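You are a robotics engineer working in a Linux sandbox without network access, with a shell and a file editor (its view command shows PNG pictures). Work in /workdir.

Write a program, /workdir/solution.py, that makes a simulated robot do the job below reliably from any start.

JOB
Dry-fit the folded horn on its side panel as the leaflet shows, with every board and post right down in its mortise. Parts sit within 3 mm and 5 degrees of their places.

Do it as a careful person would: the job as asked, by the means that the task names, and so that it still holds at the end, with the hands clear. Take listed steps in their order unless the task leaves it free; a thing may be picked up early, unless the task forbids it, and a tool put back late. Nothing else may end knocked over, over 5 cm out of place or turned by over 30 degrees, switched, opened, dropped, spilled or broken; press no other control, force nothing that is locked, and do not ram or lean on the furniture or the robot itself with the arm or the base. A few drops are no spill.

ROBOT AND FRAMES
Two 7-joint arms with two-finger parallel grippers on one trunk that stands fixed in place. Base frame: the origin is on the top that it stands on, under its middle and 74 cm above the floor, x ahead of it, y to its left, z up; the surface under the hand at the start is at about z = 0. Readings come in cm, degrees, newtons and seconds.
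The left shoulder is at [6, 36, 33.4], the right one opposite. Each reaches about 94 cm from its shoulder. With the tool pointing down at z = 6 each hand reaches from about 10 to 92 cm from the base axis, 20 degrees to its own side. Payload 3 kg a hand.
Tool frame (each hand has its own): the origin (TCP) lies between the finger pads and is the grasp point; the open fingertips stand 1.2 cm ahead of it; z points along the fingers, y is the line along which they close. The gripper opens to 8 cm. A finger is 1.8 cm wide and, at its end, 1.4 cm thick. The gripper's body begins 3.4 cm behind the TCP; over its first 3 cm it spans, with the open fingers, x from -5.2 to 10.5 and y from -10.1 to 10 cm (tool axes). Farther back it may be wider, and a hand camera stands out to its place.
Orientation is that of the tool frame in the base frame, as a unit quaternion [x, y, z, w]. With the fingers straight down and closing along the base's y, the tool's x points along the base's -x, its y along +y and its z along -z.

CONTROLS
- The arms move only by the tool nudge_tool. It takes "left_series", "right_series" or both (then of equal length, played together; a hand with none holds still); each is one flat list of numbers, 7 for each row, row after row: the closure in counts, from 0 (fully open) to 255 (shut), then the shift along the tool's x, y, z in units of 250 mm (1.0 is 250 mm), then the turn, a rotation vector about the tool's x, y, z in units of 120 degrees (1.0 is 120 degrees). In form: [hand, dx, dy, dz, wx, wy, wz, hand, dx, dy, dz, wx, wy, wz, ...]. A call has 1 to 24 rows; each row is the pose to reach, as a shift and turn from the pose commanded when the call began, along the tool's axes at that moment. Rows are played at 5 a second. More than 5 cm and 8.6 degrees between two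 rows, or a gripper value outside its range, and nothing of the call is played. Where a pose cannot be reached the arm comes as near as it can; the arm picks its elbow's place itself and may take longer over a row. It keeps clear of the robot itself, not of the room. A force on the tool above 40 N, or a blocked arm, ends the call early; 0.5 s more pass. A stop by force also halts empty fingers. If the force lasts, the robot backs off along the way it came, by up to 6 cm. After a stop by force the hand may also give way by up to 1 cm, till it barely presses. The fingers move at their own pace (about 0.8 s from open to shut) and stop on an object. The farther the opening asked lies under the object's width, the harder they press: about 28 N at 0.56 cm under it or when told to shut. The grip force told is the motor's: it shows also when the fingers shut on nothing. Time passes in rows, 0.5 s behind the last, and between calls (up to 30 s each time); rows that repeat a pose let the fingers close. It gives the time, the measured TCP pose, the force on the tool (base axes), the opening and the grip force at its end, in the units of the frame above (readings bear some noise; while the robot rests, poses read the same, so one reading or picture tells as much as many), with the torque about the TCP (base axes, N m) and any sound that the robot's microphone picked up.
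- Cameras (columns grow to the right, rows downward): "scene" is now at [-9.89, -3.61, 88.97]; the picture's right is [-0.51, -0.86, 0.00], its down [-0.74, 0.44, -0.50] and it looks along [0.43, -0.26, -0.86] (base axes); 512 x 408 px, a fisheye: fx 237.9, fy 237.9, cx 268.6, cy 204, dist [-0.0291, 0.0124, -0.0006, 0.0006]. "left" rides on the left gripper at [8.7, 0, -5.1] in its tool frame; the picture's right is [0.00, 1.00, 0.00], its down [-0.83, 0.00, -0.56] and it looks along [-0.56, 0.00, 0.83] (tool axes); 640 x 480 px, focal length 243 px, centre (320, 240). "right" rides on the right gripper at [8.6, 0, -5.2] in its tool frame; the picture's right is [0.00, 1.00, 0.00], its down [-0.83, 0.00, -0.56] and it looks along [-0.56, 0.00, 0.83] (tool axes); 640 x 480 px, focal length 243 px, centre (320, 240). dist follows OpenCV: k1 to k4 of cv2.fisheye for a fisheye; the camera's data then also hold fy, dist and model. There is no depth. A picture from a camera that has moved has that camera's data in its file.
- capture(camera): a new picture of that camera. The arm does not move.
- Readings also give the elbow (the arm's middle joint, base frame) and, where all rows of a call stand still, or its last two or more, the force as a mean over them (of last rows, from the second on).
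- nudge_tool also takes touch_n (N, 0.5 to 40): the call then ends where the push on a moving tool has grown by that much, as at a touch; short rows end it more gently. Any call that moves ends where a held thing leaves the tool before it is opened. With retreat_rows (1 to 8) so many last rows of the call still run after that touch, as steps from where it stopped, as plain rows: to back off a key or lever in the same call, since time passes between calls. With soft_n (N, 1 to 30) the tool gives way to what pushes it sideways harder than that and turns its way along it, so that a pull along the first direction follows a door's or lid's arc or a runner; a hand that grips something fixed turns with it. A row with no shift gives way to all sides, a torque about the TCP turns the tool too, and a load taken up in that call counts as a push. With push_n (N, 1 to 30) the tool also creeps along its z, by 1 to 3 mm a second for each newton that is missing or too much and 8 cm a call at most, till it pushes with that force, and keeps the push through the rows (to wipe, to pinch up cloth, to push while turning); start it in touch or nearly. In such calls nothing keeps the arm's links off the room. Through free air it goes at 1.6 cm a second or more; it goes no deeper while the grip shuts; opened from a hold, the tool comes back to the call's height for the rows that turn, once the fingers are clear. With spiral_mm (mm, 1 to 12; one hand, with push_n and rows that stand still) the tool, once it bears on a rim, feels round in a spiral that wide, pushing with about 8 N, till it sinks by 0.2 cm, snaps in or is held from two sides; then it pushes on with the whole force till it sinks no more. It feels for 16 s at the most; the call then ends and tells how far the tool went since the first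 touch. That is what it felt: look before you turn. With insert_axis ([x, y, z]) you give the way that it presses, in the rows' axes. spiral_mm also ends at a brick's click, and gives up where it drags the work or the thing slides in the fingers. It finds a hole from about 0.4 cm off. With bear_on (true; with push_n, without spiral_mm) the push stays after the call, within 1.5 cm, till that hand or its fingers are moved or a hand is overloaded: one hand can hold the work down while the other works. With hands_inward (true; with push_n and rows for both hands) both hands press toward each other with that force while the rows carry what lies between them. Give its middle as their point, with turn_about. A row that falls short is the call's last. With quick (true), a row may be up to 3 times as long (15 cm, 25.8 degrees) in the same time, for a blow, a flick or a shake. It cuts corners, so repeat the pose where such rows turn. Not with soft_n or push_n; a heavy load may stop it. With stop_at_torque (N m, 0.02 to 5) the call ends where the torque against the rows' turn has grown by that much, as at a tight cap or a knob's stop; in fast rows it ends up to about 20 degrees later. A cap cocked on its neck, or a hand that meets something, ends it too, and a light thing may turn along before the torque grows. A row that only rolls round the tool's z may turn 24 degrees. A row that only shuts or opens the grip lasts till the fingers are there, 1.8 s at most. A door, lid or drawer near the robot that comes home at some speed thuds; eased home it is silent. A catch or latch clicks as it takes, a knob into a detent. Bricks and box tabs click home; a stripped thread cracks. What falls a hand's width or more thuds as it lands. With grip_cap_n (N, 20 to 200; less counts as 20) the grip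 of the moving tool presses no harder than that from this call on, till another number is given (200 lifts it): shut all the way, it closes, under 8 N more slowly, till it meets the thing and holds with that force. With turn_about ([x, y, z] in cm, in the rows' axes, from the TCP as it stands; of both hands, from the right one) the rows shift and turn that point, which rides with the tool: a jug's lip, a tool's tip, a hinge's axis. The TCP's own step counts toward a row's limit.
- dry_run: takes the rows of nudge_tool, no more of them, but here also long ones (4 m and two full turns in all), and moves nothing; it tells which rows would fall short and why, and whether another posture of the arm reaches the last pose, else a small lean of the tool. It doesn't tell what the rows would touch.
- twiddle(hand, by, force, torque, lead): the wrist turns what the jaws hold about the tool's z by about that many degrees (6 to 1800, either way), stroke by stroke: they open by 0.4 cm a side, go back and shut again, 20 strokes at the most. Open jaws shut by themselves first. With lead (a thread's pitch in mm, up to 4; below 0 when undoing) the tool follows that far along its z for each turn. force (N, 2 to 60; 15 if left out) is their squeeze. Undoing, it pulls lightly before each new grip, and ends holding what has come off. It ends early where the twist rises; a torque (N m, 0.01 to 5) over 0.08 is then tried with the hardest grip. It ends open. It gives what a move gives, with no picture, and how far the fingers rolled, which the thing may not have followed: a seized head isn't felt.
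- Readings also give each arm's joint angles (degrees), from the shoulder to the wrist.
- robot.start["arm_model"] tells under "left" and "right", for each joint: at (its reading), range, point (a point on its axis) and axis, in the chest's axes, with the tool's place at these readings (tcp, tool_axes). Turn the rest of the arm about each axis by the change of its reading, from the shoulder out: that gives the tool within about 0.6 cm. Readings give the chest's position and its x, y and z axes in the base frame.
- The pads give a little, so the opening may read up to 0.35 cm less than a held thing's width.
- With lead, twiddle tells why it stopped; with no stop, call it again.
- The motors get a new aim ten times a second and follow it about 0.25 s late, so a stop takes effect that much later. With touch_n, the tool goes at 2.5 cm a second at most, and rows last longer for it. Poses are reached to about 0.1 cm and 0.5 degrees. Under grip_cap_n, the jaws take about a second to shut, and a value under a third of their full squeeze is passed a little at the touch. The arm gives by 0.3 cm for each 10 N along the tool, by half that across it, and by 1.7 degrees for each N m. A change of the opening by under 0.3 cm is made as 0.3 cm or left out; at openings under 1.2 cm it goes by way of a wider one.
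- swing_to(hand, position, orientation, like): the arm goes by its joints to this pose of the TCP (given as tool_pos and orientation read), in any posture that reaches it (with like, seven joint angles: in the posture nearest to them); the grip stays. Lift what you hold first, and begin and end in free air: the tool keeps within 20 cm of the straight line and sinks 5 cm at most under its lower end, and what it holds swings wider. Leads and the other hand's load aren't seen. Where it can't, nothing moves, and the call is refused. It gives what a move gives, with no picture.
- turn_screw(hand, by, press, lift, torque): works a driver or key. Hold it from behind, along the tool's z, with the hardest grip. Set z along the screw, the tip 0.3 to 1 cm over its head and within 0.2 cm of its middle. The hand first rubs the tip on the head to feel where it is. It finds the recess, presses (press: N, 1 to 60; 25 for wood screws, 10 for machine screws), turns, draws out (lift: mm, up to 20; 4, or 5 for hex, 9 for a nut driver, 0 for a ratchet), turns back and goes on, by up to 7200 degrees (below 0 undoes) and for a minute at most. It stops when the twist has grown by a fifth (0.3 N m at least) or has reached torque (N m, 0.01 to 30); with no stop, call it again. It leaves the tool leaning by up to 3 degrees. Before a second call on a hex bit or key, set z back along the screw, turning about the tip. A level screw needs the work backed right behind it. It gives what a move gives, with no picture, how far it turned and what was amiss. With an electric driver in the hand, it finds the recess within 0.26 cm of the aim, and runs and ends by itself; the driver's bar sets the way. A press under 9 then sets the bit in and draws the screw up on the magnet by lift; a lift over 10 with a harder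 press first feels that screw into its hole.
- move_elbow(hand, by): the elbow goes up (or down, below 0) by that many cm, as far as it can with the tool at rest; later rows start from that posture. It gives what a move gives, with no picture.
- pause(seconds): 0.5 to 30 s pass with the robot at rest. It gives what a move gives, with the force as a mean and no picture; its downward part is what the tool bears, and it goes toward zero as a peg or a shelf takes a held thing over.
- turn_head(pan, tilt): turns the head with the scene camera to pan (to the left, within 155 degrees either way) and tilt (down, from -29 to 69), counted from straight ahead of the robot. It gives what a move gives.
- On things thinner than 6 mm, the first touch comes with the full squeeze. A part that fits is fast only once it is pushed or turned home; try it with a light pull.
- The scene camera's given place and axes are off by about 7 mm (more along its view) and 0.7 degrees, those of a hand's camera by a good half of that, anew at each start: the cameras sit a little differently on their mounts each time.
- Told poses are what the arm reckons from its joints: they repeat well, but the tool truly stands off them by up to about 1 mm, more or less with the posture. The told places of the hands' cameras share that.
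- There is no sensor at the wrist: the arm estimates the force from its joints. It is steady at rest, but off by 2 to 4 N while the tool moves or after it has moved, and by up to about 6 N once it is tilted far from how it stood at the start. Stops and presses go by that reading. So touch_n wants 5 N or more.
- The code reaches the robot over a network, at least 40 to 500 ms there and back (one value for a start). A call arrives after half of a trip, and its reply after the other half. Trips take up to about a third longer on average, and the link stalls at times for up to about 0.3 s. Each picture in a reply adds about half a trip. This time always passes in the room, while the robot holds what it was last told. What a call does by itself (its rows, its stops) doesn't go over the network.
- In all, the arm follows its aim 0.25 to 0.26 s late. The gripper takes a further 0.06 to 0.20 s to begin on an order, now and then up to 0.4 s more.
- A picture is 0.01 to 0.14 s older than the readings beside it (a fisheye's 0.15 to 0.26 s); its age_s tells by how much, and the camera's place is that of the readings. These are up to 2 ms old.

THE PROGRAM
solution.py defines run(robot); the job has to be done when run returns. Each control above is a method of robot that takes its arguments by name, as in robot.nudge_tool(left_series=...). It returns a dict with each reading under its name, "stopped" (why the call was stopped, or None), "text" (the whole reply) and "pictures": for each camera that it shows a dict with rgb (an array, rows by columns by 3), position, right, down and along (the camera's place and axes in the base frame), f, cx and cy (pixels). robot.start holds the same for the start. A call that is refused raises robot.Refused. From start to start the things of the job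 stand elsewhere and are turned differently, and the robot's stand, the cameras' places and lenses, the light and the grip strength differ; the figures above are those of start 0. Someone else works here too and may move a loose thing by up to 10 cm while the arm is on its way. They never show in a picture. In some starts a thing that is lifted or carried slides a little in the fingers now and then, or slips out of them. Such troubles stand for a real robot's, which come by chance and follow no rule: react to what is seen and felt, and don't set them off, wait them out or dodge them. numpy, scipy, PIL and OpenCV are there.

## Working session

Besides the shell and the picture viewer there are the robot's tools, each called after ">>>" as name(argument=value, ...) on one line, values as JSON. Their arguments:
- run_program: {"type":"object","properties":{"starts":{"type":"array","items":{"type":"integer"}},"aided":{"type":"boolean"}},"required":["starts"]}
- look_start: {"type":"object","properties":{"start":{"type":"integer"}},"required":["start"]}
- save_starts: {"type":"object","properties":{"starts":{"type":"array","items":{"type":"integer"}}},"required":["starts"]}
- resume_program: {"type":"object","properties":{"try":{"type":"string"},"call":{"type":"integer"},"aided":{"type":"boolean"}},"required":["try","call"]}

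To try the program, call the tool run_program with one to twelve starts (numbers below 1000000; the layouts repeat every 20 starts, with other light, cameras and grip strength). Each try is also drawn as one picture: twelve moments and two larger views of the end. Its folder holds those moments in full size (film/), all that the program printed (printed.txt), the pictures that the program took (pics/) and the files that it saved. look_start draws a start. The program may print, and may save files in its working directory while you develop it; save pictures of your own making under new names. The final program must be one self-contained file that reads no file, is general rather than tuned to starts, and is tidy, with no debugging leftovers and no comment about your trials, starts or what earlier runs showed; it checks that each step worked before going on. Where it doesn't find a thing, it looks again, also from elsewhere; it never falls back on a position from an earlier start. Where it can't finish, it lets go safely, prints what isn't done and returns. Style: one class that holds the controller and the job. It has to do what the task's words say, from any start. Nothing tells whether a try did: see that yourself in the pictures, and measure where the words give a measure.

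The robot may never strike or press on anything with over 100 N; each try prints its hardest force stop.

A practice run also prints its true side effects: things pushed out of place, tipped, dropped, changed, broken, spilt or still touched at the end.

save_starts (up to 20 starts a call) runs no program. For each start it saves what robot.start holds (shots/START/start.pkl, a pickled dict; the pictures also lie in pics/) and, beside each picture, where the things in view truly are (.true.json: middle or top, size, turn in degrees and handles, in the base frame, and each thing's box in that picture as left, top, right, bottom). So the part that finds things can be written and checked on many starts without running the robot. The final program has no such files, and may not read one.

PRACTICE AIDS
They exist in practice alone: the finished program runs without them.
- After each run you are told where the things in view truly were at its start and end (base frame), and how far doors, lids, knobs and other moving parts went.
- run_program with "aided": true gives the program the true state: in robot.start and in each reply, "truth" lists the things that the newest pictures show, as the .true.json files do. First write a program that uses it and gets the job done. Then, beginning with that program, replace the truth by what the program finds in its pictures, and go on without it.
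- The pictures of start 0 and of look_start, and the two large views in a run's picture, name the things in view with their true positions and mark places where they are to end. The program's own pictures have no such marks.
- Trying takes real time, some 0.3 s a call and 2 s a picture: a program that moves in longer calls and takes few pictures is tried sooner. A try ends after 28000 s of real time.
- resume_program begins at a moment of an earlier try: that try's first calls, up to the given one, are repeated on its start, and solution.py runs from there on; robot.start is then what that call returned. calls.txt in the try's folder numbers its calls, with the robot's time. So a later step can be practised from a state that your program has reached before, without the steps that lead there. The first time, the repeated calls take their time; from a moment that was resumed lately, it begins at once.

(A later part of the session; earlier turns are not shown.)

```bash
cd /workdir/dev; sed -n 420,860p sol.py
```

```text
        return hidden

    def in_sight(self, view, camera, points, border=4):
        """Which points fall inside the picture and are not behind the gripper."""
        pixels = self.project(view, camera, points)
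        size = np.array(view.image.shape[1::-1])
        inside = ((pixels > border) & (pixels < size - 1 - border)).all(-1)
        mount, gap = inv(view.tool) @ view.camera, view.gap
        boxes = [((-2.4, -10.5, -12), (2.4, 10.5, -3.7))]
        for near, far, low, high in ((gap + 0.06, gap + 1.7, -1.2, 1.35), (gap + 0.5, gap + 3.3, -4.5, -0.3)):
            boxes += [((-1.15, near, low), (1.15, far, high)), ((-1.15, -far, low), (1.15, -near, high))]
        return inside & ~self.blocked(mount[:3, 3], apply(mount @ inv(camera), points), boxes)

    def flatten(self, view, plane, half, pitch):
        """The picture as it falls on a plane, `half` cm to each side at `pitch` cm a pixel, and where it is valid."""
        xs, ys = (np.arange(-reach, reach + pitch / 2, pitch) for reach in half)
        points = np.stack([*np.meshgrid(xs, ys), np.zeros((len(ys), len(xs)))], -1)
        camera = inv(plane) @ view.camera
        pixels = self.project(view, camera, points).astype(np.float32)
        image = cv2.remap(view.image, pixels, None, cv2.INTER_LINEAR, borderMode=cv2.BORDER_REPLICATE)
        return image, self.in_sight(view, camera, points)

    def trace(self, view, camera, edges, reach):
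        """Find the model's edges in the picture, up to `reach` pixels from where they are expected.

        A row of edges is a point, the edge's direction and, where known, the way from light to dark.
        """
        edges = edges[self.in_sight(view, camera, edges[:, :3])]
        points = edges[:, :3]
        if not len(points):
            return points, points[:, :2], points[:, :2], np.zeros(0, bool)
        pixels = self.project(view, camera, points)
        along = self.project(view, camera, points + 0.01 * edges[:, 3:6]) - pixels
        along /= np.maximum(norm(along, axis=1), 1e-9)[:, None]
        across = along[:, ::-1] * (1, -1)
        darkward = np.sign(((self.project(view, camera, points + 0.01 * edges[:, 6:]) - pixels) * across).sum(1))
        offsets = np.arange(-reach - 1, reach + 1.01, 0.5)
        samples = pixels[:, None] + across[:, None] * offsets[:, None]
        profile = sum(cv2.remap(view.image, (samples + side * along[:, None]).astype(np.float32), None,
                                cv2.INTER_CUBIC, borderMode=cv2.BORDER_REPLICATE) for side in (-1, 0, 1)) / 3
        slope = profile[:, 2:] - profile[:, :-2]
        score = np.where(darkward[:, None] == 0, norm(slope, axis=2) / np.sqrt(3), -darkward[:, None] * slope.mean(2))
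        index = np.arange(len(points))
        best = 1 + (score[:, 1:-1] * np.exp(-0.25 * (offsets[2:-2] / reach) ** 2)).argmax(1)
        before, peak, after = (score[index, best + k] for k in (-1, 0, 1))
        shift = offsets[best + 1] + 0.25 * np.clip((before - after) / np.minimum(before - 2 * peak + after, -1e-6), -1, 1)
        found = (peak >= before) & (peak >= after) & (peak > 1.5 + 0.02 * profile.mean((1, 2)))
        return points, pixels + across * shift[:, None], across, found

    def fit(self, views, cameras, model, spread, reaches, start=None, slack=0.8):
        """Adjust parameters till the model's edges lie on the pictures' edges.

        cameras(parameters) gives each view's camera in the model's frame, model(eye) the edges seen from
        there, and spread how far each parameter may plausibly be from zero. Returns the parameters and the
        share of the edges that was found within `slack` pixels of its place.
        """
        spread = np.array(spread, float)
        scaled = np.zeros(len(spread)) if start is None else start / spread

        def misses(scaled):
            return [((self.project(view, camera, points) - pixels) * across).sum(1)[found]
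                    for view, camera, (points, pixels, across, found) in zip(views, cameras(scaled * spread), traces)]

        def residuals(scaled):
            errors = np.concatenate(misses(scaled)) / softness
            return np.r_[np.sign(errors) * np.sqrt(np.log1p(errors ** 2)), scaled]

        for reach in reaches:
            softness = max(0.4, reach / 5)
            traces = [self.trace(view, camera, model(camera[:3, 3]), reach)
                      for view, camera in zip(views, cameras(scaled * spread))]
            scaled = least_squares(residuals, scaled, method="lm", max_nfev=15 * len(spread)).x
        expected = sum(len(trace[0]) for trace in traces)
        return scaled * spread, (np.abs(np.concatenate(misses(scaled))) < slack).sum() / max(expected, 40)

    @staticmethod
    def line(a, b, spacing, darkward=(0, 0, 0), inset=0.15):
        a, b = np.array(a, float), np.array(b, float)
        length = norm(b - a)
        shares = np.linspace(inset / length, 1 - inset / length, max(3, int(length / spacing)))
        return np.c_[a + shares[:, None] * (b - a), np.tile(np.r_[(b - a) / length, darkward], (len(shares), 1))]

    @staticmethod
    def circle(x, y, z, radius, count, darkward=0):
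        angles = np.arange(count) * 2 * np.pi / count
        outward = np.c_[np.cos(angles), np.sin(angles), 0 * angles]
        return np.c_[(x, y, z) + radius * outward, np.cross((0, 0, 1), outward), darkward * outward]

    # ---------------------------------------------------------------- the panel

    @staticmethod
    def mortise_corners(name, place, slack=0.025):
        half = LENGTHS[name] / 2 - SHOULDER + slack, THICKNESS / 2 + slack, 0
        return apply(frame(*place[:2], 0, place[2]), SQUARE * half)

    def panel_edges(self, eye):
        """Where each mortise's lit chamfer meets its wall, the foot of that wall, and the panel's outline."""
        rims = []
        for name, place in STEPS:
            if name == "post":
                rims.append(self.circle(*place[:2], 0, PIN_RADIUS + 0.02, 12, -1))
                continue
            corners = self.mortise_corners(name, place, 0.02)
            for a, b in zip(corners, np.roll(corners, -1, 0)):
                rims.append(self.line(a, b, 0.4, np.cross((0, 0, 1), (b - a) / norm(b - a)), 0.25))
        rims = np.vstack(rims)
        rims[:, 2] = -0.08
        sight = eye - rims[:, :3]
        facing = (sight * rims[:, 6:]).sum(1) / sight[:, 2]
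        feet = rims[(facing > 0.012 * eye[2] + 0.15) & (facing < 1.0)]
        feet[:, 2], feet[:, 6:] = -0.58, -feet[:, 6:]
        corners = SQUARE * PANEL_SIZE / 2
        outline = [self.line(a, b, 0.5, inset=3.5) for a, b in zip(corners, np.roll(corners, -1, 0))
                   if np.cross(b - a, eye - a)[2] > 0]
        return np.vstack([rims[facing > -0.6], feet] + outline)

    def match_panel(self, view, guess, reach, turns, lifts=(0.0,), pitch=0.25):
        """The pose near the guess at which the panel best fits the picture's red patch and dark lines, and how well."""
        half = int(20 / pitch)

        def drawing(outlines, turn):
            canvas = np.zeros((2 * half + 1, 2 * half + 1), np.uint8)
            for corners in outlines:
                pixels = apply(frame(yaw=turn), corners)[:, :2] / pitch + half
                cv2.fillConvexPoly(canvas, np.round(pixels * 16).astype(np.int32), 255, cv2.LINE_AA, 4)
            return cv2.GaussianBlur(canvas.astype(np.float32), (0, 0), 0.25 / pitch)

        mortises = [self.mortise_corners(name, place) for name, place in STEPS if name != "post"]
        patterns = {turn: (drawing(mortises, turn), drawing([SQUARE * PANEL_SIZE / 2], turn)) for turn in turns}
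        best = -1.0, guess
        for lift in lifts:
            plane = guess @ frame(z=lift)
            image, valid = self.flatten(view, plane, (reach + half * pitch,) * 2, pitch)
            image = np.log(image + 8)
            size = 2 * int(1.0 / pitch) + 1
            dark = cv2.morphologyEx(image.mean(2), cv2.MORPH_BLACKHAT, np.ones((size, size), np.uint8))
            dark = np.clip(dark, 0, 0.4) * valid
            dark -= cv2.GaussianBlur(dark, (0, 0), 1.5 / pitch)
            red = image[..., 0] - image[..., 1]
            red = np.clip(red - np.median(red[valid]), -0.03, 0.2) * valid
            grain = np.random.default_rng(0).normal(0, 0.01, dark.shape)
            for turn, pair in patterns.items():
                scores = sum(cv2.matchTemplate(np.float32(cue + grain), pattern, cv2.TM_CCOEFF_NORMED)
                             for cue, pattern in zip((dark, red), pair))
                _, score, _, (column, row) = cv2.minMaxLoc(scores)
                if score > best[0]:
                    best = score, plane @ frame(column * pitch - reach, row * pitch - reach, 0, turn)
        return best

    def find_panel(self):
        """A rough pose of the panel, from high above the bench."""
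        bench = frame(40.0, 0.0, PANEL_SIZE[2])
        for hand, ahead, yaw in (("right", 0, 20), ("left", 0, -60), ("right", 8, 20), ("left", 8, -60), ("right", 4, 0)):
            self.engage(hand)
            side = self.arms[hand].shoulder
            self.travel(hand, frame(side[0] + 37 + ahead, side[1], 44, yaw, 15) @ DOWN)
            view = self.look(hand)
            score, panel = self.match_panel(view, bench, 48, range(0, 360, 4), pitch=0.4)
            if score > 0.8:
                return self.match_panel(view, panel, 2, np.arange(-3, 3.1, 1.0))[1]
        raise Unfinished("the side panel was not found")

    def viewpoint(self, hand, x, y, z, yaw, tilt):
        """The reachable tool pose nearest to this one over the panel, or None."""
        pose = self.panel[hand] @ frame(x, y, z, yaw, tilt) @ DOWN
        radius, azimuth = self.polar(hand, pose[:3, 3])
        outward = frame(yaw=azimuth)[:3, 0] * (1 if radius < 50 else -1)
        for shift, back in itertools.product(range(12), (0, 3, 6)):
            shifted = frame(*outward * shift - self.panel[hand][:3, 0] * back) @ pose
            if self.reachable(hand, shifted):
                return shifted
        return None

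    def calibrate(self, hand, rough):
        """Find how this hand's camera sits on its mount, and where this arm has to go to meet the panel."""
        self.engage(hand)
        self.panel[hand] = rough
        self.opening[hand] = FULL_OPENING
        ahead = self.polar(hand, rough[:3, 3])[1] - numbers(rough)[3]
        views, cameras = [], []
        for turn, tilt, forward, aside, z in ((0, 0, -3, -5, 18), (0, 25, 4, 5, 16), (-75, 5, -3, 0, 18), (-35, 20, 3, -4, 17),
                                              (75, 5, -3, 0, 18), (35, 20, 3, 4, 17), (0, 10, 0, 0, 20), (50, 0, -4, 0, 21)):
            if len(views) >= 5:
                break
            x, y, _ = apply(frame(yaw=ahead + turn), (forward, aside, 0))
            pose = self.viewpoint(hand, x, y, z, ahead + turn, tilt)
            if pose is not None and self.travel(hand, pose):
                view = self.look(hand)
                camera = self.camera_over_panel(view, rough)
                if camera is not None:
                    views.append(view)
                    cameras.append(camera)
        if len(views) < 3 or not self.solve_mount(hand, views, cameras):
            raise Unfinished(f"the {hand} camera did not get a good look at the mortises")

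    def camera_over_panel(self, view, rough):
        """The camera's pose in the panel's frame, from one close picture."""
        _, panel = self.match_panel(view, rough, 4, (-1.5, 0.0, 1.5), np.arange(-2.5, 2.6, 0.5), 0.2)
        camera = inv(panel) @ view.camera
        change, share = self.fit([view], lambda p: [frame(*p) @ camera], self.panel_edges, (0.5,) * 3 + (1,) * 3, (6, 4, 2))
        return frame(*change) @ camera if share > 0.5 else None

    def solve_mount(self, hand, views, cameras):
        rough = self.panel[hand]

        def predicted(p):
            return [inv(rough @ frame(*p[6:])) @ view.camera @ frame(*p[:6]) for view in views]

        def mismatch(p):
            return np.concatenate([twist(inv(a) @ b) * (1, 1, 1, 0.3, 0.3, 0.3) for a, b in zip(predicted(p), cameras)])

        start = least_squares(mismatch, np.zeros(10), loss="soft_l1", f_scale=0.1).x
        p, share = self.fit(views, predicted, self.panel_edges, (1.0,) * 10, (3, 2), start)
        self.mount[hand], self.panel[hand] = self.mount[hand] @ frame(*p[:6]), rough @ frame(*p[6:])
        self.note("calibration", hand, p[:6], numbers(self.panel[hand]), share, len(views))
        return share > 0.5

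    def note(self, *items):
        pass

    # ---------------------------------------------------------------- the parts

    @staticmethod
    def solids(name, margin):
        """Boxes that fill a part, grown by the margin."""
        if name == "post":
            body, tenon = np.full(2, POST_RADIUS * 0.72), np.full(2, PIN_RADIUS * 0.72)
        else:
            body = np.array([LENGTHS[name], THICKNESS]) / 2
            tenon = body - (SHOULDER, 0)
        return [(np.r_[-half, low] - margin, np.r_[half, HEIGHT - low] + margin) for half, low in ((body, TENON), (tenon, 0))]

    @staticmethod
    def outline(name, y):
        """The corners of a board's face."""
        end, step = LENGTHS[name] / 2, LENGTHS[name] / 2 - SHOULDER
        half = [(step, 0), (step, TENON), (end, TENON), (end, HEIGHT - TENON), (step, HEIGHT - TENON), (step, HEIGHT)]
        return np.array([(x, y, z) for x, z in half] + [(-x, y, z) for x, z in half[::-1]])

    def part_edges(self, name, eye, others=(), fallen=False):
        """A part's edges that show from the eye; others holds (name, pose in this part's frame) of what may hide them."""
        shoulder = HEIGHT - TENON
        if name == "post":
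            bearing = np.arctan2(eye[1], eye[0]) + np.array([-1, 1]) * np.arccos(min(1, POST_RADIUS / norm(eye[:2])))
            flanks = (POST_RADIUS - SHADED_FLANK * fallen) * np.c_[np.cos(bearing), np.sin(bearing)]
            edges = [self.line((*flank, TENON), (*flank, shoulder), 0.2 - 0.1 * fallen) for flank in flanks if norm(eye[:2]) > 2 * POST_RADIUS]
            for z, radius, count, way in ((HEIGHT - 0.03, PIN_RADIUS, 24, 1), (shoulder - 0.02, POST_RADIUS, 48, 1),
                                          (TENON, POST_RADIUS, 48, -1), (0.03, PIN_RADIUS, 24, -1))[:3 + fallen]:
                ring = self.circle(0, 0, z, radius, count)
                edges.append(ring[(ring[:, :2] @ eye[:2] > radius ** 2) | (way * (eye[2] - z) > 0)])
        else:
            end, side, edges = LENGTHS[name] / 2, THICKNESS / 2, []
            step = end - SHOULDER
            for y in (-side, side):
                edges.append(self.line((-step, y, HEIGHT - 0.04), (step, y, HEIGHT - 0.04), 0.25))
            for way in (-1, 1):
                edges += [self.line((way * step, y, shoulder - 0.04), (way * end, y, shoulder - 0.04), 0.25) for y in (-side, side)]
                edges += [self.line((way * x, -side, z), (way * x, side, z), 0.06) for x, z in ((step, HEIGHT - 0.02), (end, shoulder - 0.02))]
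                edges += [self.line((way * end, y, TENON), (way * end, y, shoulder), 0.4) for y in (-side, side)
                          if (way * eye[0] > end) != (eye[1] / y > 1)]
            if fallen and abs(eye[1]) > 2:
                face = self.outline(name, np.sign(eye[1]) * side)
                edges = edges * bool(eye[2] - HEIGHT > 0.5 * abs(eye[1]))
                edges += [self.line(a, b, 0.25) for a, b in zip(face, np.roll(face, -1, 0))]
        edges = np.vstack(edges)
        hidden = self.blocked(eye, edges[:, :3], self.solids(name, -0.06))
        for other, pose in others:
            hidden |= self.blocked(apply(inv(pose), eye), apply(inv(pose), edges[:, :3]), self.solids(other, 0.1))
        return edges[~hidden]

    def neighbours(self, part, pose):
        """The names of the other parts near this pose, with their poses in its frame."""
        return [(other.name, inv(pose) @ other.pose) for other in self.parts
                if other is not part and norm(other.pose[:2, 3] - pose[:2, 3]) < 25]

    def out_of_sight(self, view, points, but):
        """Which points (panel frame) a view does not show, for its frame, the gripper or the other parts."""
        hidden = ~self.in_sight(view, view.eye, points)
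        for part in self.parts:
            if part is not but:
                hidden |= self.blocked(apply(inv(part.pose), view.eye[:3, 3]), apply(inv(part.pose), points), self.solids(part.name, 0.3))
        return hidden

    def locate(self, part, views, spread, reaches=(5, 3, 2)):
        """A part's pose by its edges in these views, and the share of them that was found."""
        others, fallen = self.neighbours(part, part.pose), bool(lean(part.pose) > 6)
        if part.name == "post" and len(spread) == 6:
            spread = *spread[:3], 0.01, spread[5], spread[5]

        def cameras(p):
            return [inv(turned(part.pose, *p)) @ view.eye for view in views]

        change, share = self.fit(views, cameras, lambda eye: self.part_edges(part.name, eye, others, fallen), spread, reaches,
                                 slack=1.6 if fallen and part.name == "post" else 0.8)
        return turned(part.pose, *change), share

    @staticmethod
    def prepare(view):
        """Add maps to a view: how strongly an edge of each of eight directions runs by each pixel, and which wood it may show."""
        image = np.log(view.image + 20)
        slopes = (cv2.Sobel(image, -1, 1, 0) + 1j * cv2.Sobel(image, -1, 0, 1)) / 8
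        slope = np.take_along_axis(slopes, np.abs(slopes).argmax(2)[..., None], 2)[..., 0]
        strength = np.abs(slope) ** 2 / (np.abs(slope) ** 2 + 0.015 ** 2)
        maps = [strength * (np.cos(2 * (np.angle(slope * 1j) - k * np.pi / 8)) > 0.75) for k in range(8)]
        view.edges = np.array([cv2.GaussianBlur(np.float32(one), (0, 0), 1.3) for one in maps])
        tints = -np.diff(image, axis=2)
        red, yellow = np.moveaxis(tints - np.median(tints, (0, 1)), 2, 0)
        view.beech, view.plywood = np.minimum(red, yellow) > 0.08, np.abs(yellow - red - 0.075) < 0.045
        return view

    @staticmethod
    def pixel_index(view, pixels):
        columns, rows = np.moveaxis(np.clip(np.round(pixels), 0, np.array(view.image.shape[1::-1]) - 1).astype(int), -1, 0)
        return rows, columns

    def support(self, view, starts, ends):
        """The mean edge strength along each of these lines (panel frame)."""
        a, b = (self.project(view, view.eye, points) for points in (starts, ends))
        kinds = np.round(np.arctan2(*np.moveaxis(b - a, -1, 0)[::-1]) * 8 / np.pi).astype(int) % 8
        pixels = a[..., None, :] + (b - a)[..., None, :] * np.linspace(0.05, 0.95, 9)[:, None]
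        return view.edges[(kinds[..., None], *self.pixel_index(view, pixels))].mean(-1)

    def coloured(self, views, name, points):
        """The share of the views in which each of these points (panel frame) has the colour of this part."""
        return np.mean([(view.beech if name == "post" else view.plywood)[self.pixel_index(view, self.project(view, view.eye, points))]
                        for view in views], 0)

    def straight_edges(self, views):
        """Straight edges over the bench that the views agree on and no known part explains: a frame along each, its length and its eye."""
        heights = np.array([(z, z + rise) for z in np.arange(-1.0, 11.0, 0.25) for rise in np.arange(-7, 7.1, 0.25) if -1.1 < z + rise < 14])
        for view in views:
            eye, gray = view.eye[:3, 3], np.uint8(np.clip(view.image[..., :2].mean(2), 0, 255))
            for pixels in cv2.createLineSegmentDetector(quant=1.0).detect(gray)[0].reshape(-1, 2, 2):
                rays = np.c_[(pixels - view.centre) / view.f, (1, 1)] @ view.eye[:3, :3].T
                if norm(pixels[0] - pixels[1]) < 20 or (rays[:, 2] > -0.65 * norm(rays, axis=1)).any():
                    continue
                ends = eye + rays * ((heights - eye[2]) / rays[:, 2])[..., None]
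                scores = np.mean([self.support(other, ends[:, 0], ends[:, 1]) for other in views if other is not view], 0)
                scores -= 0.015 * np.abs(heights[:, 0] - heights[:, 1])
                a, b = ends[scores.argmax()]
                known = any(self.touches(a[None], part, 0.4) and self.touches(b[None], part, 0.4) for part in self.parts)
                if scores.max() > 0.25 and not known and self.in_sight(view, view.eye, np.array([a, b])).any():
                    x, y, z = b - a
                    yield frame(*(a + b) / 2, *np.degrees([np.arctan2(y, x), -np.arctan2(z, np.hypot(x, y))])), norm(b - a), eye

    def board_guesses(self, views, name, edge, length):
        """Poses of a board that has this edge on its tenon, and how well the outline of its face fits the pictures at each."""
        spare = (LENGTHS[name] - 2 * SHOULDER - length) / 2
        if not -SHOULDER - 0.5 < spare < 0.3 * LENGTHS[name]:
            return [], []
        poses = np.vstack([edge @ ROLLS @ frame(shift, way * THICKNESS / 2, -HEIGHT) for shift in (-spare, 0, spare) for way in (-1, 1)])
        corners = self.outline(name, 0)
        poses = poses[(poses[:, 2, :3] @ corners.T).min(1) + poses[:, 2, 3] > -PANEL_SIZE[2] - 0.5]
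        inside = (0.6 * corners + 0.4 * MIDDLE[:3, 3]) @ poses[:, :3, :3].swapaxes(1, 2) + poses[:, None, :3, 3]
        poses = poses[self.coloured(views, name, inside).mean(1) > 0.35]
        sides = norm(corners - np.roll(corners, -1, 0), axis=1)
        weights, scores = np.sqrt(sides) * (sides > 1), 0
        for view in views:
            near = np.sign((poses[:, :3, 1] * (view.eye[:3, 3] - poses[:, :3, 3])).sum(1))[:, None]
            face = corners @ poses[:, :3, :3].swapaxes(1, 2) + (poses[:, :3, 3] + near * THICKNESS / 2 * poses[:, :3, 1])[:, None]
            scores += self.support(view, face, np.roll(face, -1, 1)) @ weights / weights.sum() / len(views)
        return poses, scores

    def post_guesses(self, views, edge, length, eye):
        """Poses of a post that has this edge for a flank, and how well the colour fits at each."""
        spare = (HEIGHT - 2 * TENON - length) / 2
        aside = np.cross(edge[:3, 0], eye - edge[:3, 3])
        poses = [raised(edge @ frame(shift, pitch=90) @ inv(MIDDLE), way * POST_RADIUS / norm(aside), aside)
                 for shift in (-spare, 0, spare) for way in (-1, 1) if spare > -1]
        return poses, [self.coloured(views, "post", apply(pose, self.bulk("post", 0.8))).mean() for pose in poses]

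    def rack_guesses(self, views):
        """Parts that may stand under the bright bars and orange spots which all views show at the height of the racks' tops."""
        middle, half, pitch = np.mean([view.eye[:2, 3] for view in views], 0), np.array([30.0, 18.0]), 0.12
        plane = frame(*middle, RACK_FLOOR + HEIGHT - 0.4)
        bars, spots = [], []
        for view in views:
            image, valid = self.flatten(view, view.camera @ inv(view.eye) @ plane, half, pitch)
            image = np.log(image + 8)
            bar = cv2.morphologyEx(image[..., :2].mean(2), cv2.MORPH_TOPHAT, cv2.getStructuringElement(cv2.MORPH_ELLIPSE, (15, 15)))
            spot = image[..., 0] - image[..., 2]
            bars.append(np.where(valid, bar, np.inf))
            spots.append(np.where(valid, spot - np.median(spot[valid]), np.inf))
        for cues, threshold in ((bars, 0.1), (spots, 0.22)):
            mask = (np.min(cues, 0) > threshold) & (np.isfinite(cues).sum(0) > 1)
            mask = cv2.morphologyEx(mask.astype(np.uint8), cv2.MORPH_OPEN, np.ones((3, 3), np.uint8))
            for contour in cv2.findContours(mask, cv2.RETR_EXTERNAL, cv2.CHAIN_APPROX_NONE)[0]:
                points = contour[:, 0] * pitch - half + middle
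                axes = np.linalg.svd(points - points.mean(0), full_matrices=False)[2]
                low, high = (points @ axes.T).min(0), (points @ axes.T).max(0)
                length, width = high - low
                pose = frame(*(low + high) / 2 @ axes, RACK_FLOOR, np.degrees(np.arctan2(axes[0, 1], axes[0, 0])))
                if cues is spots and length < 3.5 and width > 1.2:
                    yield "post", pose
                for name, full in LENGTHS.items():
                    if cues is bars and name != "post" and width < 1.6 and -1.0 < full - length < 4.5:
                        yield from ((name, pose @ frame(share * (full - length))) for share in (0, -0.5, 0.5))

    def guesses(self, views):
        """Possible poses of the missing parts in views of one area, each with a score."""
        found = [(1.0, name, pose) for name, pose in self.rack_guesses(views)]
        for edge, length, eye in self.straight_edges(views):
            for name in self.missing():
                poses, scores = self.post_guesses(views, edge, length, eye) if name == "post" else self.board_guesses(views, name, edge, length)
                if len(poses) and max(scores) > 0.38:
                    found.append((max(scores), name, poses[np.argmax(scores)]))
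        return found

    def has_room(self, part):
        points = apply(part.pose, self.bulk(part.name, 0.5))
        sunk = points[:, 2] < np.minimum(self.ground(points), 0) - 0.45
        return self.intrusion(points) < 4 and sunk.mean() < 0.15 and not self.hits(points, -0.1, part)

    def missing(self):
        return Counter(name for name, _ in STEPS) - Counter(part.name for part in self.parts)

    def look_around(self, hand, x, y, stations):
        self.engage(hand)
        self.opening[hand] = FULL_OPENING
        poses = [self.viewpoint(hand, x + forward, y + aside, z, 0, tilt) for forward, aside, z, tilt in stations]
        return [self.prepare(self.look(hand)) for pose in poses if pose is not None and self.travel(hand, pose)]

    def take_stock(self, stations, x=0.0):
        """Find where every part is now: first where it was, then anywhere over the racks and the panel."""
        first, second = sorted(HANDS, key=self.parked.get)
        areas = [self.look_around(hand, x, np.sign(self.arms[hand].shoulder[1]) * y, stations)
                 for hand, y in ((first, 29), (first, 0), (second, 29))]
        self.find_parts([views for views in areas if len(views) > 1])

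    @staticmethod
    def nearest_views(part, areas, count=4):
        middle = (part.pose @ MIDDLE)[:2, 3]
        return sorted(itertools.chain(*areas), key=lambda view: norm(view.eye[:2, 3] - middle))[:count]

    def find_parts(self, areas):
        """Keep the parts that the views show unmoved, and search the views for the others."""
        guesses, stayed = [], []
        for part in self.parts:
            pose, share = self.locate(part, self.nearest_views(part, areas), (0.2, 0.2, 0.15, 0.7, 0.5, 1.5))
            moved = numbers(inv(part.pose) @ pose @ frame(z=HEIGHT))[:4] - (0, 0, HEIGHT, 0)
            self.note("check", part.name, moved, share)
```

```bash
cd /workdir/dev; sed -n 860,1270p sol.py
```

```text
            self.note("check", part.name, moved, share)
            if share > 0.5 and not part.stray and (np.abs(moved) < (0.45, 0.4, 0.3, 3)).all():
                stayed.append(part)
            else:
                guesses.append((2.0, part.name, pose))
                self.last_feet[part.name] = part.pose[:2, 3]
        self.parts = stayed
        for views in areas if self.missing() else ():
            guesses += self.guesses(views)
        guesses = [Part(name, pose) for _, name, pose in sorted(guesses, key=lambda guess: -guess[0])]
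        shares = {}
        for enough in (0.78, 0.78, 0.7, 0.62, 0.52):
            guesses = [guess for guess in guesses if guess.name in self.missing() and self.has_room(guess)]
            shares = {guess: share for guess, share in shares.items() if guess in guesses and share > 0.3}
            fresh = []
            for guess in guesses:
                rivals = [other for other in fresh if other.name == guess.name]
                if (guess not in shares and len(rivals) < 2 + 2 * self.missing()[guess.name]
                        and all(norm(((guess.pose - other.pose) @ MIDDLE)[:3, 3]) > 0.5 for other in rivals)):
                    fresh.append(guess)
            for guess in fresh + list(shares):
                guess.pose, shares[guess] = self.locate(guess, self.nearest_views(guess, areas), (0.5, 0.5, 0.5, 3, 1.5, 4), (4, 3, 2))
            for guess in sorted(shares, key=shares.get, reverse=True):
                if shares[guess] > enough and guess.name in self.missing() and self.has_room(guess):
                    self.note("found", guess.name, numbers(guess.pose @ MIDDLE), shares[guess])
                    guess.doubtful = shares[guess] < 0.72
                    self.parts.append(self.settle(guess, self.nearest_views(guess, areas, 8)))
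            guesses = [guess for guess in guesses if shares.get(guess, 1.0) > 0.3 and guess not in self.parts]

    def settle(self, part, views):
        """Turn a found part's frame the right way up, and tell whether it stands in its mortise, stands in a rack or has strayed.

        A part that has toppled points away from where its foot last was.
        """
        away = (part.pose @ MIDDLE)[:2, 3] - self.last_feet.get(part.name, 0.0)
        if (part.pose[2, 2] if lean(part.pose) < 60 else away @ part.pose[:2, 2]) < 0:
            part.pose = turned(part.pose, 0, 0, 0, 0, 0, 180)
        if part.name == "post":
            x, y, z = part.pose[:3, 2]
            bearing, angle = np.degrees([np.arctan2(x, -y), np.arctan2(np.hypot(x, y), z)])
            part.pose = frame(*(part.pose @ MIDDLE)[:3, 3], bearing, 0, angle) @ inv(MIDDLE)
        if part.pose[2, 1] < 0:
            part.pose = turned(part.pose, 0, 0, 0, 180)
        if part.name == "baffle":
            self.find_opening(part, views)
        if lean(part.pose) < 4.5:
            x, y, z, yaw = numbers(part.pose @ frame(z=HEIGHT))[:4]
            part.pose = frame(x, y, z - HEIGHT, yaw * (part.name != "post"))
            for step, flip in itertools.product(self.open_steps(), self.flips(part)):
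                seat = self.seat_pose(step) @ frame(yaw=flip)
                *shift, turn = np.abs(numbers(inv(seat) @ part.pose)[:4])
                if STEPS[step][0] == part.name and np.less(shift, (0.45, 0.45, 0.3)).all() and (turn < 3 or part.name == "post"):
                    part.pose, part.seat, part.stray = seat, step, False
                    break
            if abs(y) > PANEL_SIZE[1] / 2 + 5 and self.ground(part.pose[:3, 3]) > part.pose[2, 3] + 0.27:
                part.pose, part.stray = at_height(part.pose, RACK_FLOOR), False
                if all(norm((slot.pose - part.pose)[:2, 3]) > 3 or slot.name != part.name for slot in self.slots):
                    self.slots.append(Part(part.name, part.pose))
        return part

    def inspect(self, part, hand, turn):
        """Look at a standing part from above, with both its ends in the picture; again from elsewhere if that shows too little."""
        for tilts, aside in (((25, 20, 15, 10, 0), 0.0), ((15, 25, 0), 3.0), ((15, 25, 0), -3.0)):
            tools = (aloft(self.panel[hand] @ part.pose @ frame(0, aside, 9) @ self.grasp_pose(turn, offset, tilt))
                     for offset in (0, 2, -2, 4, -4) for tilt in tilts)
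            tool = next((tool for tool in tools if self.reachable(hand, tool)), None)
            if tool is not None and self.travel(hand, tool):
                pose, share = self.locate(part, [self.look(hand)], (0.3, 0.3, 0.05, 1.0))
                self.note("inspect", part.name, hand, numbers(inv(part.pose) @ pose), share)
                if share > (0.4 if part.name == "post" else 0.5):
                    return pose
        raise Astray

    def find_opening(self, part, views):
        """See at which end of the baffle the rim of its opening shows, if one of the views tells."""
        ring, clearest = self.circle(0, 0, 0, BAFFLE_HOLE[1], 32)[:, :3], 0.22
        for view in views:
            sight = (inv(part.pose @ MIDDLE) @ view.eye)[:3, 3]
            rims = np.array([apply(part.pose @ frame(end * BAFFLE_HOLE[0], np.sign(sight[1]) * THICKNESS / 2, HEIGHT / 2, roll=90), ring)
                             for end in (1, -1)])
            shown = ~self.out_of_sight(view, rims, part)
            if abs(sight[1]) > 0.4 * norm(sight) and shown.sum(1).min() >= 9:
                ahead, behind = (self.support(view, rims, np.roll(rims, -1, 1)) * shown).sum(1) / shown.sum(1)
                self.note("opening", shown.sum(1), ahead, behind)
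                if max(ahead, behind) > 0.42 and abs(ahead - behind) > clearest:
                    part.opening, clearest = int(np.sign(ahead - behind)), abs(ahead - behind)

    def face_baffle(self, part):
        """Look at the standing baffle's faces till its opening has been seen."""
        hand = min(HANDS, key=lambda hand: self.polar(hand, (self.panel[hand] @ part.pose)[:3, 3])[0])
        x, y, _, yaw = numbers(part.pose)[:4]
        inward = np.sign(-part.pose[:2, 1] @ (x, y))
        for side, (turn, distance, z) in itertools.product((inward, -inward), ((90, 5, 17), (60, 5, 17), (120, 5, 17), (30, 7, 18), (150, 7, 18))):
            pose = None if part.opening else self.viewpoint(hand, *apply(part.pose, (0, side * distance, 0))[:2], z, yaw - side * turn, 0)
            if pose is not None:
                self.engage(hand)
                self.opening[hand] = FULL_OPENING
                if self.travel(hand, pose):
                    self.find_opening(part, [self.prepare(self.look(hand))])

    def in_hand(self, part, hand, view, expected, spread, last=(0, 0), drops=()):
        """How a carried part has shifted and swung from where it is expected in the tool's frame, and the share of its edges found.

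        last is the drop and the swing seen before, and drops are others to try.
        """
        others = self.neighbours(part, inv(self.panel[hand]) @ view.tool @ expected)

        def cameras(p):
            return [inv(view.tool @ self.slid(expected, *p)) @ view.camera]

        def match(drop):
            camera = cameras((0, 0, drop, 0, last[1]))[0]
            edges = self.part_edges(part.name, camera[:3, 3])
            points, pixels, _, found = self.trace(view, camera, edges[edges[:, 2] > HEIGHT - TENON - 0.1], 4)
            misses = norm(pixels - self.project(view, camera, points), axis=1)
            return (found * np.exp(-misses / 3)).sum() / max(len(points), 25)

        fits = [self.fit([view], cameras, lambda eye: self.part_edges(part.name, eye, others), spread, (5, 3, 2),
                         np.array([0, 0, drop, 0, last[1]])) for drop in [last[0]] + sorted(drops, key=match)[-3:]]
        change, share = max(fits, key=lambda fit: fit[1] + 0.08 * (abs(fit[0][2] - last[0]) < 0.3) - (fit[0][2] > 0.4))
        self.note("in hand", change, share)
        return change, share

    @staticmethod
    def slid(pose, *change):
        """A part's pose in the tool after a change about the fingers: y is their closing line and z the part's height."""
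        pinch = frame(*numbers(inv(pose) @ DOWN)[:4])
        return pose @ pinch @ frame(*change) @ inv(pinch)

    # ---------------------------------------------------------------- planning

    @staticmethod
    def grasp_pose(turn, offset=0.0, tilt=0.0, depth=0.0):
        """The tool in a part's frame: `offset` from the middle toward the camera's side, which `tilt` raises."""
        return frame(z=HEIGHT - depth, yaw=turn) @ frame(-offset, pitch=tilt) @ DOWN

    @staticmethod
    def grips(name):
        """The turns and the offsets with which a part can be gripped by its top."""
        if name == "post":
            return range(0, 360, 30), [0]
        return (0, 180), [offset for offset in np.arange(-4, 4.1, 0.5) if abs(offset) <= LENGTHS[name] / 2 - SHOULDER + 0.25]

    @staticmethod
    @functools.cache
    def bulk(name, trim=0.0):
        """Points spread through a part, up to `trim` from its ends, its top and its foot."""
        half = max(LENGTHS[name] / 2 - trim, 0.3)
        return np.array(list(itertools.product(np.linspace(-half, half, 2 + int(half / 0.45)), (-0.3, 0.3),
                                               np.linspace(trim, HEIGHT - trim, 9))))

    @staticmethod
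    def girth(name):
        return 2 * POST_RADIUS if name == "post" else THICKNESS

    @staticmethod
    def ground(points):
        """The height of the bench, or of what is fixed to it, under each point (panel frame)."""
        return np.max([np.where((np.abs(points[..., :2] - middle) < half).all(-1), top, -PANEL_SIZE[2])
                       for middle, half, top in PLATFORMS], 0)

    def touches(self, points, part, margin):
        """Whether any of the points (panel frame) comes within the margin of a part."""
        local = apply(inv(part.pose), points)
        if part.name == "post":
            local[:, 0], local[:, 1] = norm(local[:, :2], axis=1) * 0.72, 0
        return any(((local > low) & (local < high)).all(1).any() for low, high in self.solids(part.name, margin))

    def hits(self, points, margin, but):
        return any(self.touches(points, part, margin) for part in self.parts if part is not but)

    def free_above(self, part, pose):
        """Whether the part can be lifted straight up from this pose, or lowered into it."""
        points = apply(pose, self.bulk(part.name, 0.45))
        return not self.hits(np.vstack([points + (0, 0, lift) for lift in np.arange(0.6, 10, 1.1)]), 0.2, part)

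    @staticmethod
    def fingers(opening):
        return FINGERS + np.sign(FINGERS) * (0, opening / 2, 0)

    def gripper_fits(self, part, tool, opening, short=0.0):
        """Whether the gripper at this pose (panel frame) keeps off everything else; its fingers may stop `short` of their depth."""
        body, fingers = apply(tool, BODY), apply(tool @ frame(z=-short), self.fingers(opening))
        body = body[body[:, 2] < max(apply(other.pose, self.bulk(other.name))[:, 2].max() for other in self.parts) + 1]
        return not (self.hits(fingers, 0.06, part) or self.hits(body, 0.3, part)
                    or (fingers[:, 2] < self.ground(fingers)).any() or (body[:, 2] < self.ground(body) + 0.8).any())

    def room_to_open(self, part, pose, grasp):
        """The widest opening with which the gripper takes or leaves a part at this pose without touching anything."""
        if self.touches(apply(part.pose @ grasp, UNDERSIDE), part, 0.3):
            return None
        openings = (self.girth(part.name) + 2 * gap for gap in FINGER_GAPS)
        return next((opening for opening in openings if self.gripper_fits(part, pose @ grasp, opening)), None)

    def can_carry(self, hand, start, goal, load):
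        """Whether the arm gets from start to goal with a load (points in the tool's frame), clear of both arms and the wall."""
        path = self.route(hand, aloft(start), aloft(goal), load)
        swept = np.vstack([apply(pose, load) for pose in path])
        return (all(norm(swept[:, :2] - arm.shoulder, axis=1).min() > 12 for arm in self.arms.values())
                and self.intrusion(apply(inv(self.panel[hand]), swept)) < 1 and all(self.reachable(hand, pose) for pose in path[::4]))

    def plans(self, part, source, target, hands=HANDS, allowed=lambda grasp: True):
        """Ways to carry a part from source to target (panel frame), the most comfortable first."""
        name, ends = part.name, (source, target)
        if not all(self.free_above(part, pose) for pose in ends):
            return
        turns, offsets = self.grips(name)
        flips = turns if name == "post" or self.in_rack(target) else self.flips(part)

        @functools.cache
        def strain(hand, end, turn, offset, tilt):
            tool = self.panel[hand] @ ends[end] @ self.grasp_pose(turn, offset, tilt)
            radius = self.polar(hand, tool[:3, 3])[0]
            if not 27.5 - 0.25 * tilt < radius < 81:
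                return np.inf
            sight = np.linspace((inv(self.panel[hand]) @ tool @ self.mount[hand])[:3, 3] - (0, 0, 2.7), ends[end][:3, 3] + (0, 0, TENON), 30)
            blind = name == "post" and self.hits(sight, 0.5, part)
            return abs(self.wrist_roll(hand, tool)) / 150 + max(0, radius - 72) / 4 + 3 * blind

        @functools.cache
        def within_reach(hand, end, *how):
            tool = self.panel[hand] @ ends[end] @ self.grasp_pose(*how, 2.2)
            return self.reachable(hand, tool) and self.reachable(hand, aloft(tool))

        @functools.cache
        def opening(end, *how):
            grasp = self.grasp_pose(*how)
            return (end or allowed(grasp)) and self.room_to_open(part, ends[end], grasp)

        options = []
        for hand, turn, flip, offset, tilt in itertools.product(hands, turns, flips, offsets, (0, 10, 15, 20, 25)):
            ways = (0, turn, offset, tilt), (1, (turn + flip) % 360, offset, tilt)
            swing = abs((numbers(inv(source) @ target)[3] + flip + 180) % 360 - 180)
            cost = (sum(strain(hand, *way) for way in ways) + tilt / 6 + abs(offset) * (0.4 + LENGTHS[name] / 25)
                    + swing / 60 + 0.5 * self.parked[hand])
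            if cost < np.inf:
                options += [(cost + 4 * (GRIP_DEPTHS[0] - depth), hand, flip, depth, ways) for depth in GRIP_DEPTHS]
        for cost, hand, flip, depth, ways in sorted(options):
            if not all(within_reach(hand, *way) and opening(*way, depth) for way in ways):
                continue
            grasp, seat = self.grasp_pose(*ways[0][1:], depth), target @ frame(yaw=flip)
            if self.can_carry(hand, *(self.panel[hand] @ pose @ grasp for pose in (source, seat)), apply(inv(grasp), self.corners(name))):
                yield SimpleNamespace(hand=hand, grasp=grasp, turn=ways[0][1], depth=depth, seat=seat, cost=cost,
                                      openings=[opening(*way, depth) for way in ways],
                                      how=(ways[0][1], flip, *ways[0][2:], depth))

    @staticmethod
    def corners(name):
        half = max(LENGTHS[name] / 2, POST_RADIUS)
        return np.array([(x, 0, z) for x in np.linspace(-half, half, 5) for z in (0, HEIGHT)])

    @staticmethod
    def seat_pose(step):
        x, y, turn = STEPS[step][1]
        return frame(x, y, -TENON, turn)

    @staticmethod
    def in_rack(pose):
        return pose[2, 3] < (RACK_FLOOR - TENON) / 2

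    @staticmethod
    def flips(part):
        """The turns with which a part may go into its mortise."""
        return {1: (0,), -1: (180,), 0: ()}[part.opening] if part.name == "baffle" else (0, 180)

    def open_steps(self):
        return [step for step in range(len(STEPS)) if all(part.seat != step for part in self.parts)]

    def slots_for(self, name):
        """The racks' slots that are large enough for a part, the snuggest first."""
        return [slot.pose for slot in sorted(self.slots, key=lambda slot: LENGTHS[slot.name])
                if (slot.name == "post") == (name == "post") and LENGTHS[slot.name] >= LENGTHS[name]]

    def itinerary(self, step):
        """The part to take from a rack for this step and the moves that get it to its mortise, or None."""
        name, target = STEPS[step][0], self.seat_pose(step)
        waiting = [part for part in self.parts if part.name == name and part.seat is None and not part.stray]
        twins = [self.seat_pose(other) for other in self.open_steps() if other != step and STEPS[other][0] == name]
        choices = []
        for part in waiting:
            plan = next(self.plans(part, part.pose, target), None)
            if plan:
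                rest = [next(self.plans(twin, twin.pose, seat), None)
                        for twin, seat in zip([twin for twin in waiting if twin is not part], twins)]
                choices.append((plan.cost + sum(other.cost if other else 20 for other in rest), part, [plan]))
        for part, slot in itertools.product([] if choices else waiting, self.slots_for(name)):
            for first in itertools.islice(self.plans(part, part.pose, slot), 4):
                second = next(self.plans(part, first.seat, target), None)
                if second:
                    choices.append((first.cost + second.cost, part, [first, second]))
        return min(choices, key=lambda choice: choice[0])[1:] if choices else None

    # ---------------------------------------------------------------- handling

    def close_in(self, part, plan):
        """Slide the fingers over a part's top and shut them; tell whether they have it."""
        hand, pose = plan.hand, self.panel[plan.hand] @ part.pose
        tool, up = pose @ plan.grasp, pose[:3, 2]
        if (self.move(hand, [raised(tool, plan.depth + back, up) for back in (7, 4, 2)])
                and self.move(hand, [raised(tool, plan.depth, up)], step=0.5, touch_n=10)):
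            self.grip(hand, plan.openings[0])
            if self.move(hand, [tool], step=0.5, touch_n=12):
                self.grip(hand, 0.0)
                if self.holds(hand, self.girth(part.name)):
                    return True
        self.withdraw(hand, plan.openings[0], up)
        return False

    def take_up(self, part, plan):
        """Note how the part sits in the shut fingers; for one from a rack, the rack's floor tells more than the picture."""
        hand, view = plan.hand, self.look(plan.hand)
        felt = inv(plan.grasp) if part.stray else inv(view.tool) @ self.panel[hand] @ part.pose
        spread, trust = ((0.1, 0.2, 0.4, 1.0, 2.0), (0, 1, 1, 1, 1)) if part.stray else ((0.05, 0.1, 0.1, 0.5, 0.3), (0, 1, 0, 1, 0))
        change, _ = self.in_hand(part, hand, view, felt, spread)
        felt, seen = self.slid(felt, *change * trust * (1, 1, 1, part.name != "post", 1)), self.slid(felt, *change)
        self.load = SimpleNamespace(part=part, hand=hand, felt=felt, seen=seen, pose=felt, drop=0.0, swing=0.0)

    def take(self, part, plan):
        """Grip a standing part."""
        self.engage(plan.hand)
        self.opening[plan.hand] = self.girth(part.name) + 2 * FINGER_GAPS[0]
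        part.pose = at_height(self.inspect(part, plan.hand, plan.turn), part.pose[2, 3])
        if not self.close_in(part, plan):
            raise Astray
        self.take_up(part, plan)

    def held_pose(self):
        return inv(self.panel[self.load.hand]) @ self.tool(self.load.hand) @ self.load.pose

    def check_load(self):
        """See that the part is still in the fingers, and follow it where it has slid or swung."""
        load = self.load
        part, held = load.part, self.held_pose()
        if self.width(load.hand) < self.girth(part.name) / 2:
            part.pose, self.load = held, None
            raise Astray
        view = load.view = self.look(load.hand)
        (_, _, drop, _, swing), share = self.in_hand(part, load.hand, view, load.seen, (0.04, 0.03, 2.0, 0.2, 3.0),
                                                     (load.drop, load.swing), np.arange(-3.6, 0.1, 0.15))
        if part.name == "post" and self.out_of_sight(view, apply(held, [(0, 0, 1)]), part).any():
            swing = load.swing
        if share > 0.25:
            load.drop, load.swing = drop * (max(abs(drop), -load.drop) > 0.15), swing * (abs(swing) > 0.9)
            load.pose = self.slid(load.felt, 0, 0, load.drop, 0, load.swing)
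        return swing * np.sign(load.pose[1, 1])

    def sight_mortise(self, seat):
        """Where the hand has to take its load to meet this mortise, by the panel's edges in the last picture."""
        view, part, held, spot = self.load.view, self.load.part, inv(self.held_pose()), frame(*seat[:2, 3])

        def bare_edges(eye):
            edges = self.panel_edges(eye)
            points = edges[:, :3] + (0, 0, 0.1)
            covered = self.blocked(apply(held, eye), apply(held, points), self.solids(part.name, 0.3))
            return edges[~covered & ~self.out_of_sight(view, points, part)]

        def shift(p):
            return spot @ frame(*p) @ inv(spot)

        change, share = self.fit([view], lambda p: [inv(shift(p)) @ view.eye], bare_edges, (0.15, 0.15, 0.03, 0.1), (3, 2))
        self.note("mortise", change, share)
        return frame(*change[:2]) @ seat if share > 0.6 and not self.in_rack(seat) else seat

    def side_step(self, part, seat):
        """A shift that keeps the part off its neighbours on the way down to its seat."""
        points = apply(seat, self.bulk(part.name, 0.15))
        shifts = (0, 0, 0), (-0.7, 0, 0), (0.7, 0, 0), (0, 0.7, 0), (0, -0.7, 0)
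        return next((shift for shift in shifts if not self.hits(points + shift, 0.55, part)), shifts[0])

    def fly(self, goal, foot):
        """Lift the held part over everything else, carry it to the goal and lower it till its foot is 3 cm over the panel."""
        load = self.load
        hand, outline = load.hand, apply(load.pose, self.corners(load.part.name))
        if not self.move(hand, [raised(self.aim[hand], 4.5)], step=0.6, rest=0):
            return False
        height = self.panel[hand][2, 3] + HEIGHT - TENON + SLIDE_ROOM + goal[2, 3] - foot
        over_start, over_goal = at_height(self.aim[hand], max(height, self.aim[hand][2, 3])), at_height(goal, height)
        rows = (self.rows(self.aim[hand], [over_start], 4.8) + [over_start]
                + self.rows(over_start, self.route(hand, over_start, over_goal, outline), 4.8, 8.3) + [over_goal]
                + self.rows(over_goal, [raised(goal, TENON + 3.0)], 4.8))
        return self.cruise(hand, rows + rows[-1:])

    def bring(self, seat):
        """Take the held part to its seat, till its foot is just above the rim; returns the seat as it was seen from there."""
        load = self.load
        hand, panel = load.hand, self.panel[load.hand]
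        aside = frame(*panel[:3, :3] @ self.side_step(load.part, seat))
        for _ in range(3):
            arrived = self.fly(aside @ panel @ seat @ inv(load.pose), (panel @ seat)[2, 3])
            self.check_load()
            if arrived:
                break
        else:
            raise Unfinished(f"the way of the {load.part.name} is blocked")
        seat = self.sight_mortise(seat)
        for _ in range(3):
            tool = panel @ seat @ inv(load.pose)
            arrived = self.move(hand, [raised(aside @ tool, TENON + 0.9), raised(tool, TENON + 0.4)], step=0.5, touch_n=12)
            self.check_load()
            if arrived:
                break
        return seat

    def insert(self, seat):
        """Feel the tenon into its slot and press it home; returns how high its foot came to stand, or None."""
        load = self.load
        hand, way, in_rack = load.hand, 1, self.in_rack(seat)
        seat, roomy = self.panel[hand] @ seat, in_rack and load.part.name != "post"
        for along, across in sorted(TRIALS, key=lambda trial: roomy and trial[0] != 0 and trial[1] == 0):
            aim = seat @ frame(way * along, across)
            self.move(hand, [raised(aim @ inv(load.pose), TENON + 0.3)], step=0.3, rest=2)
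```

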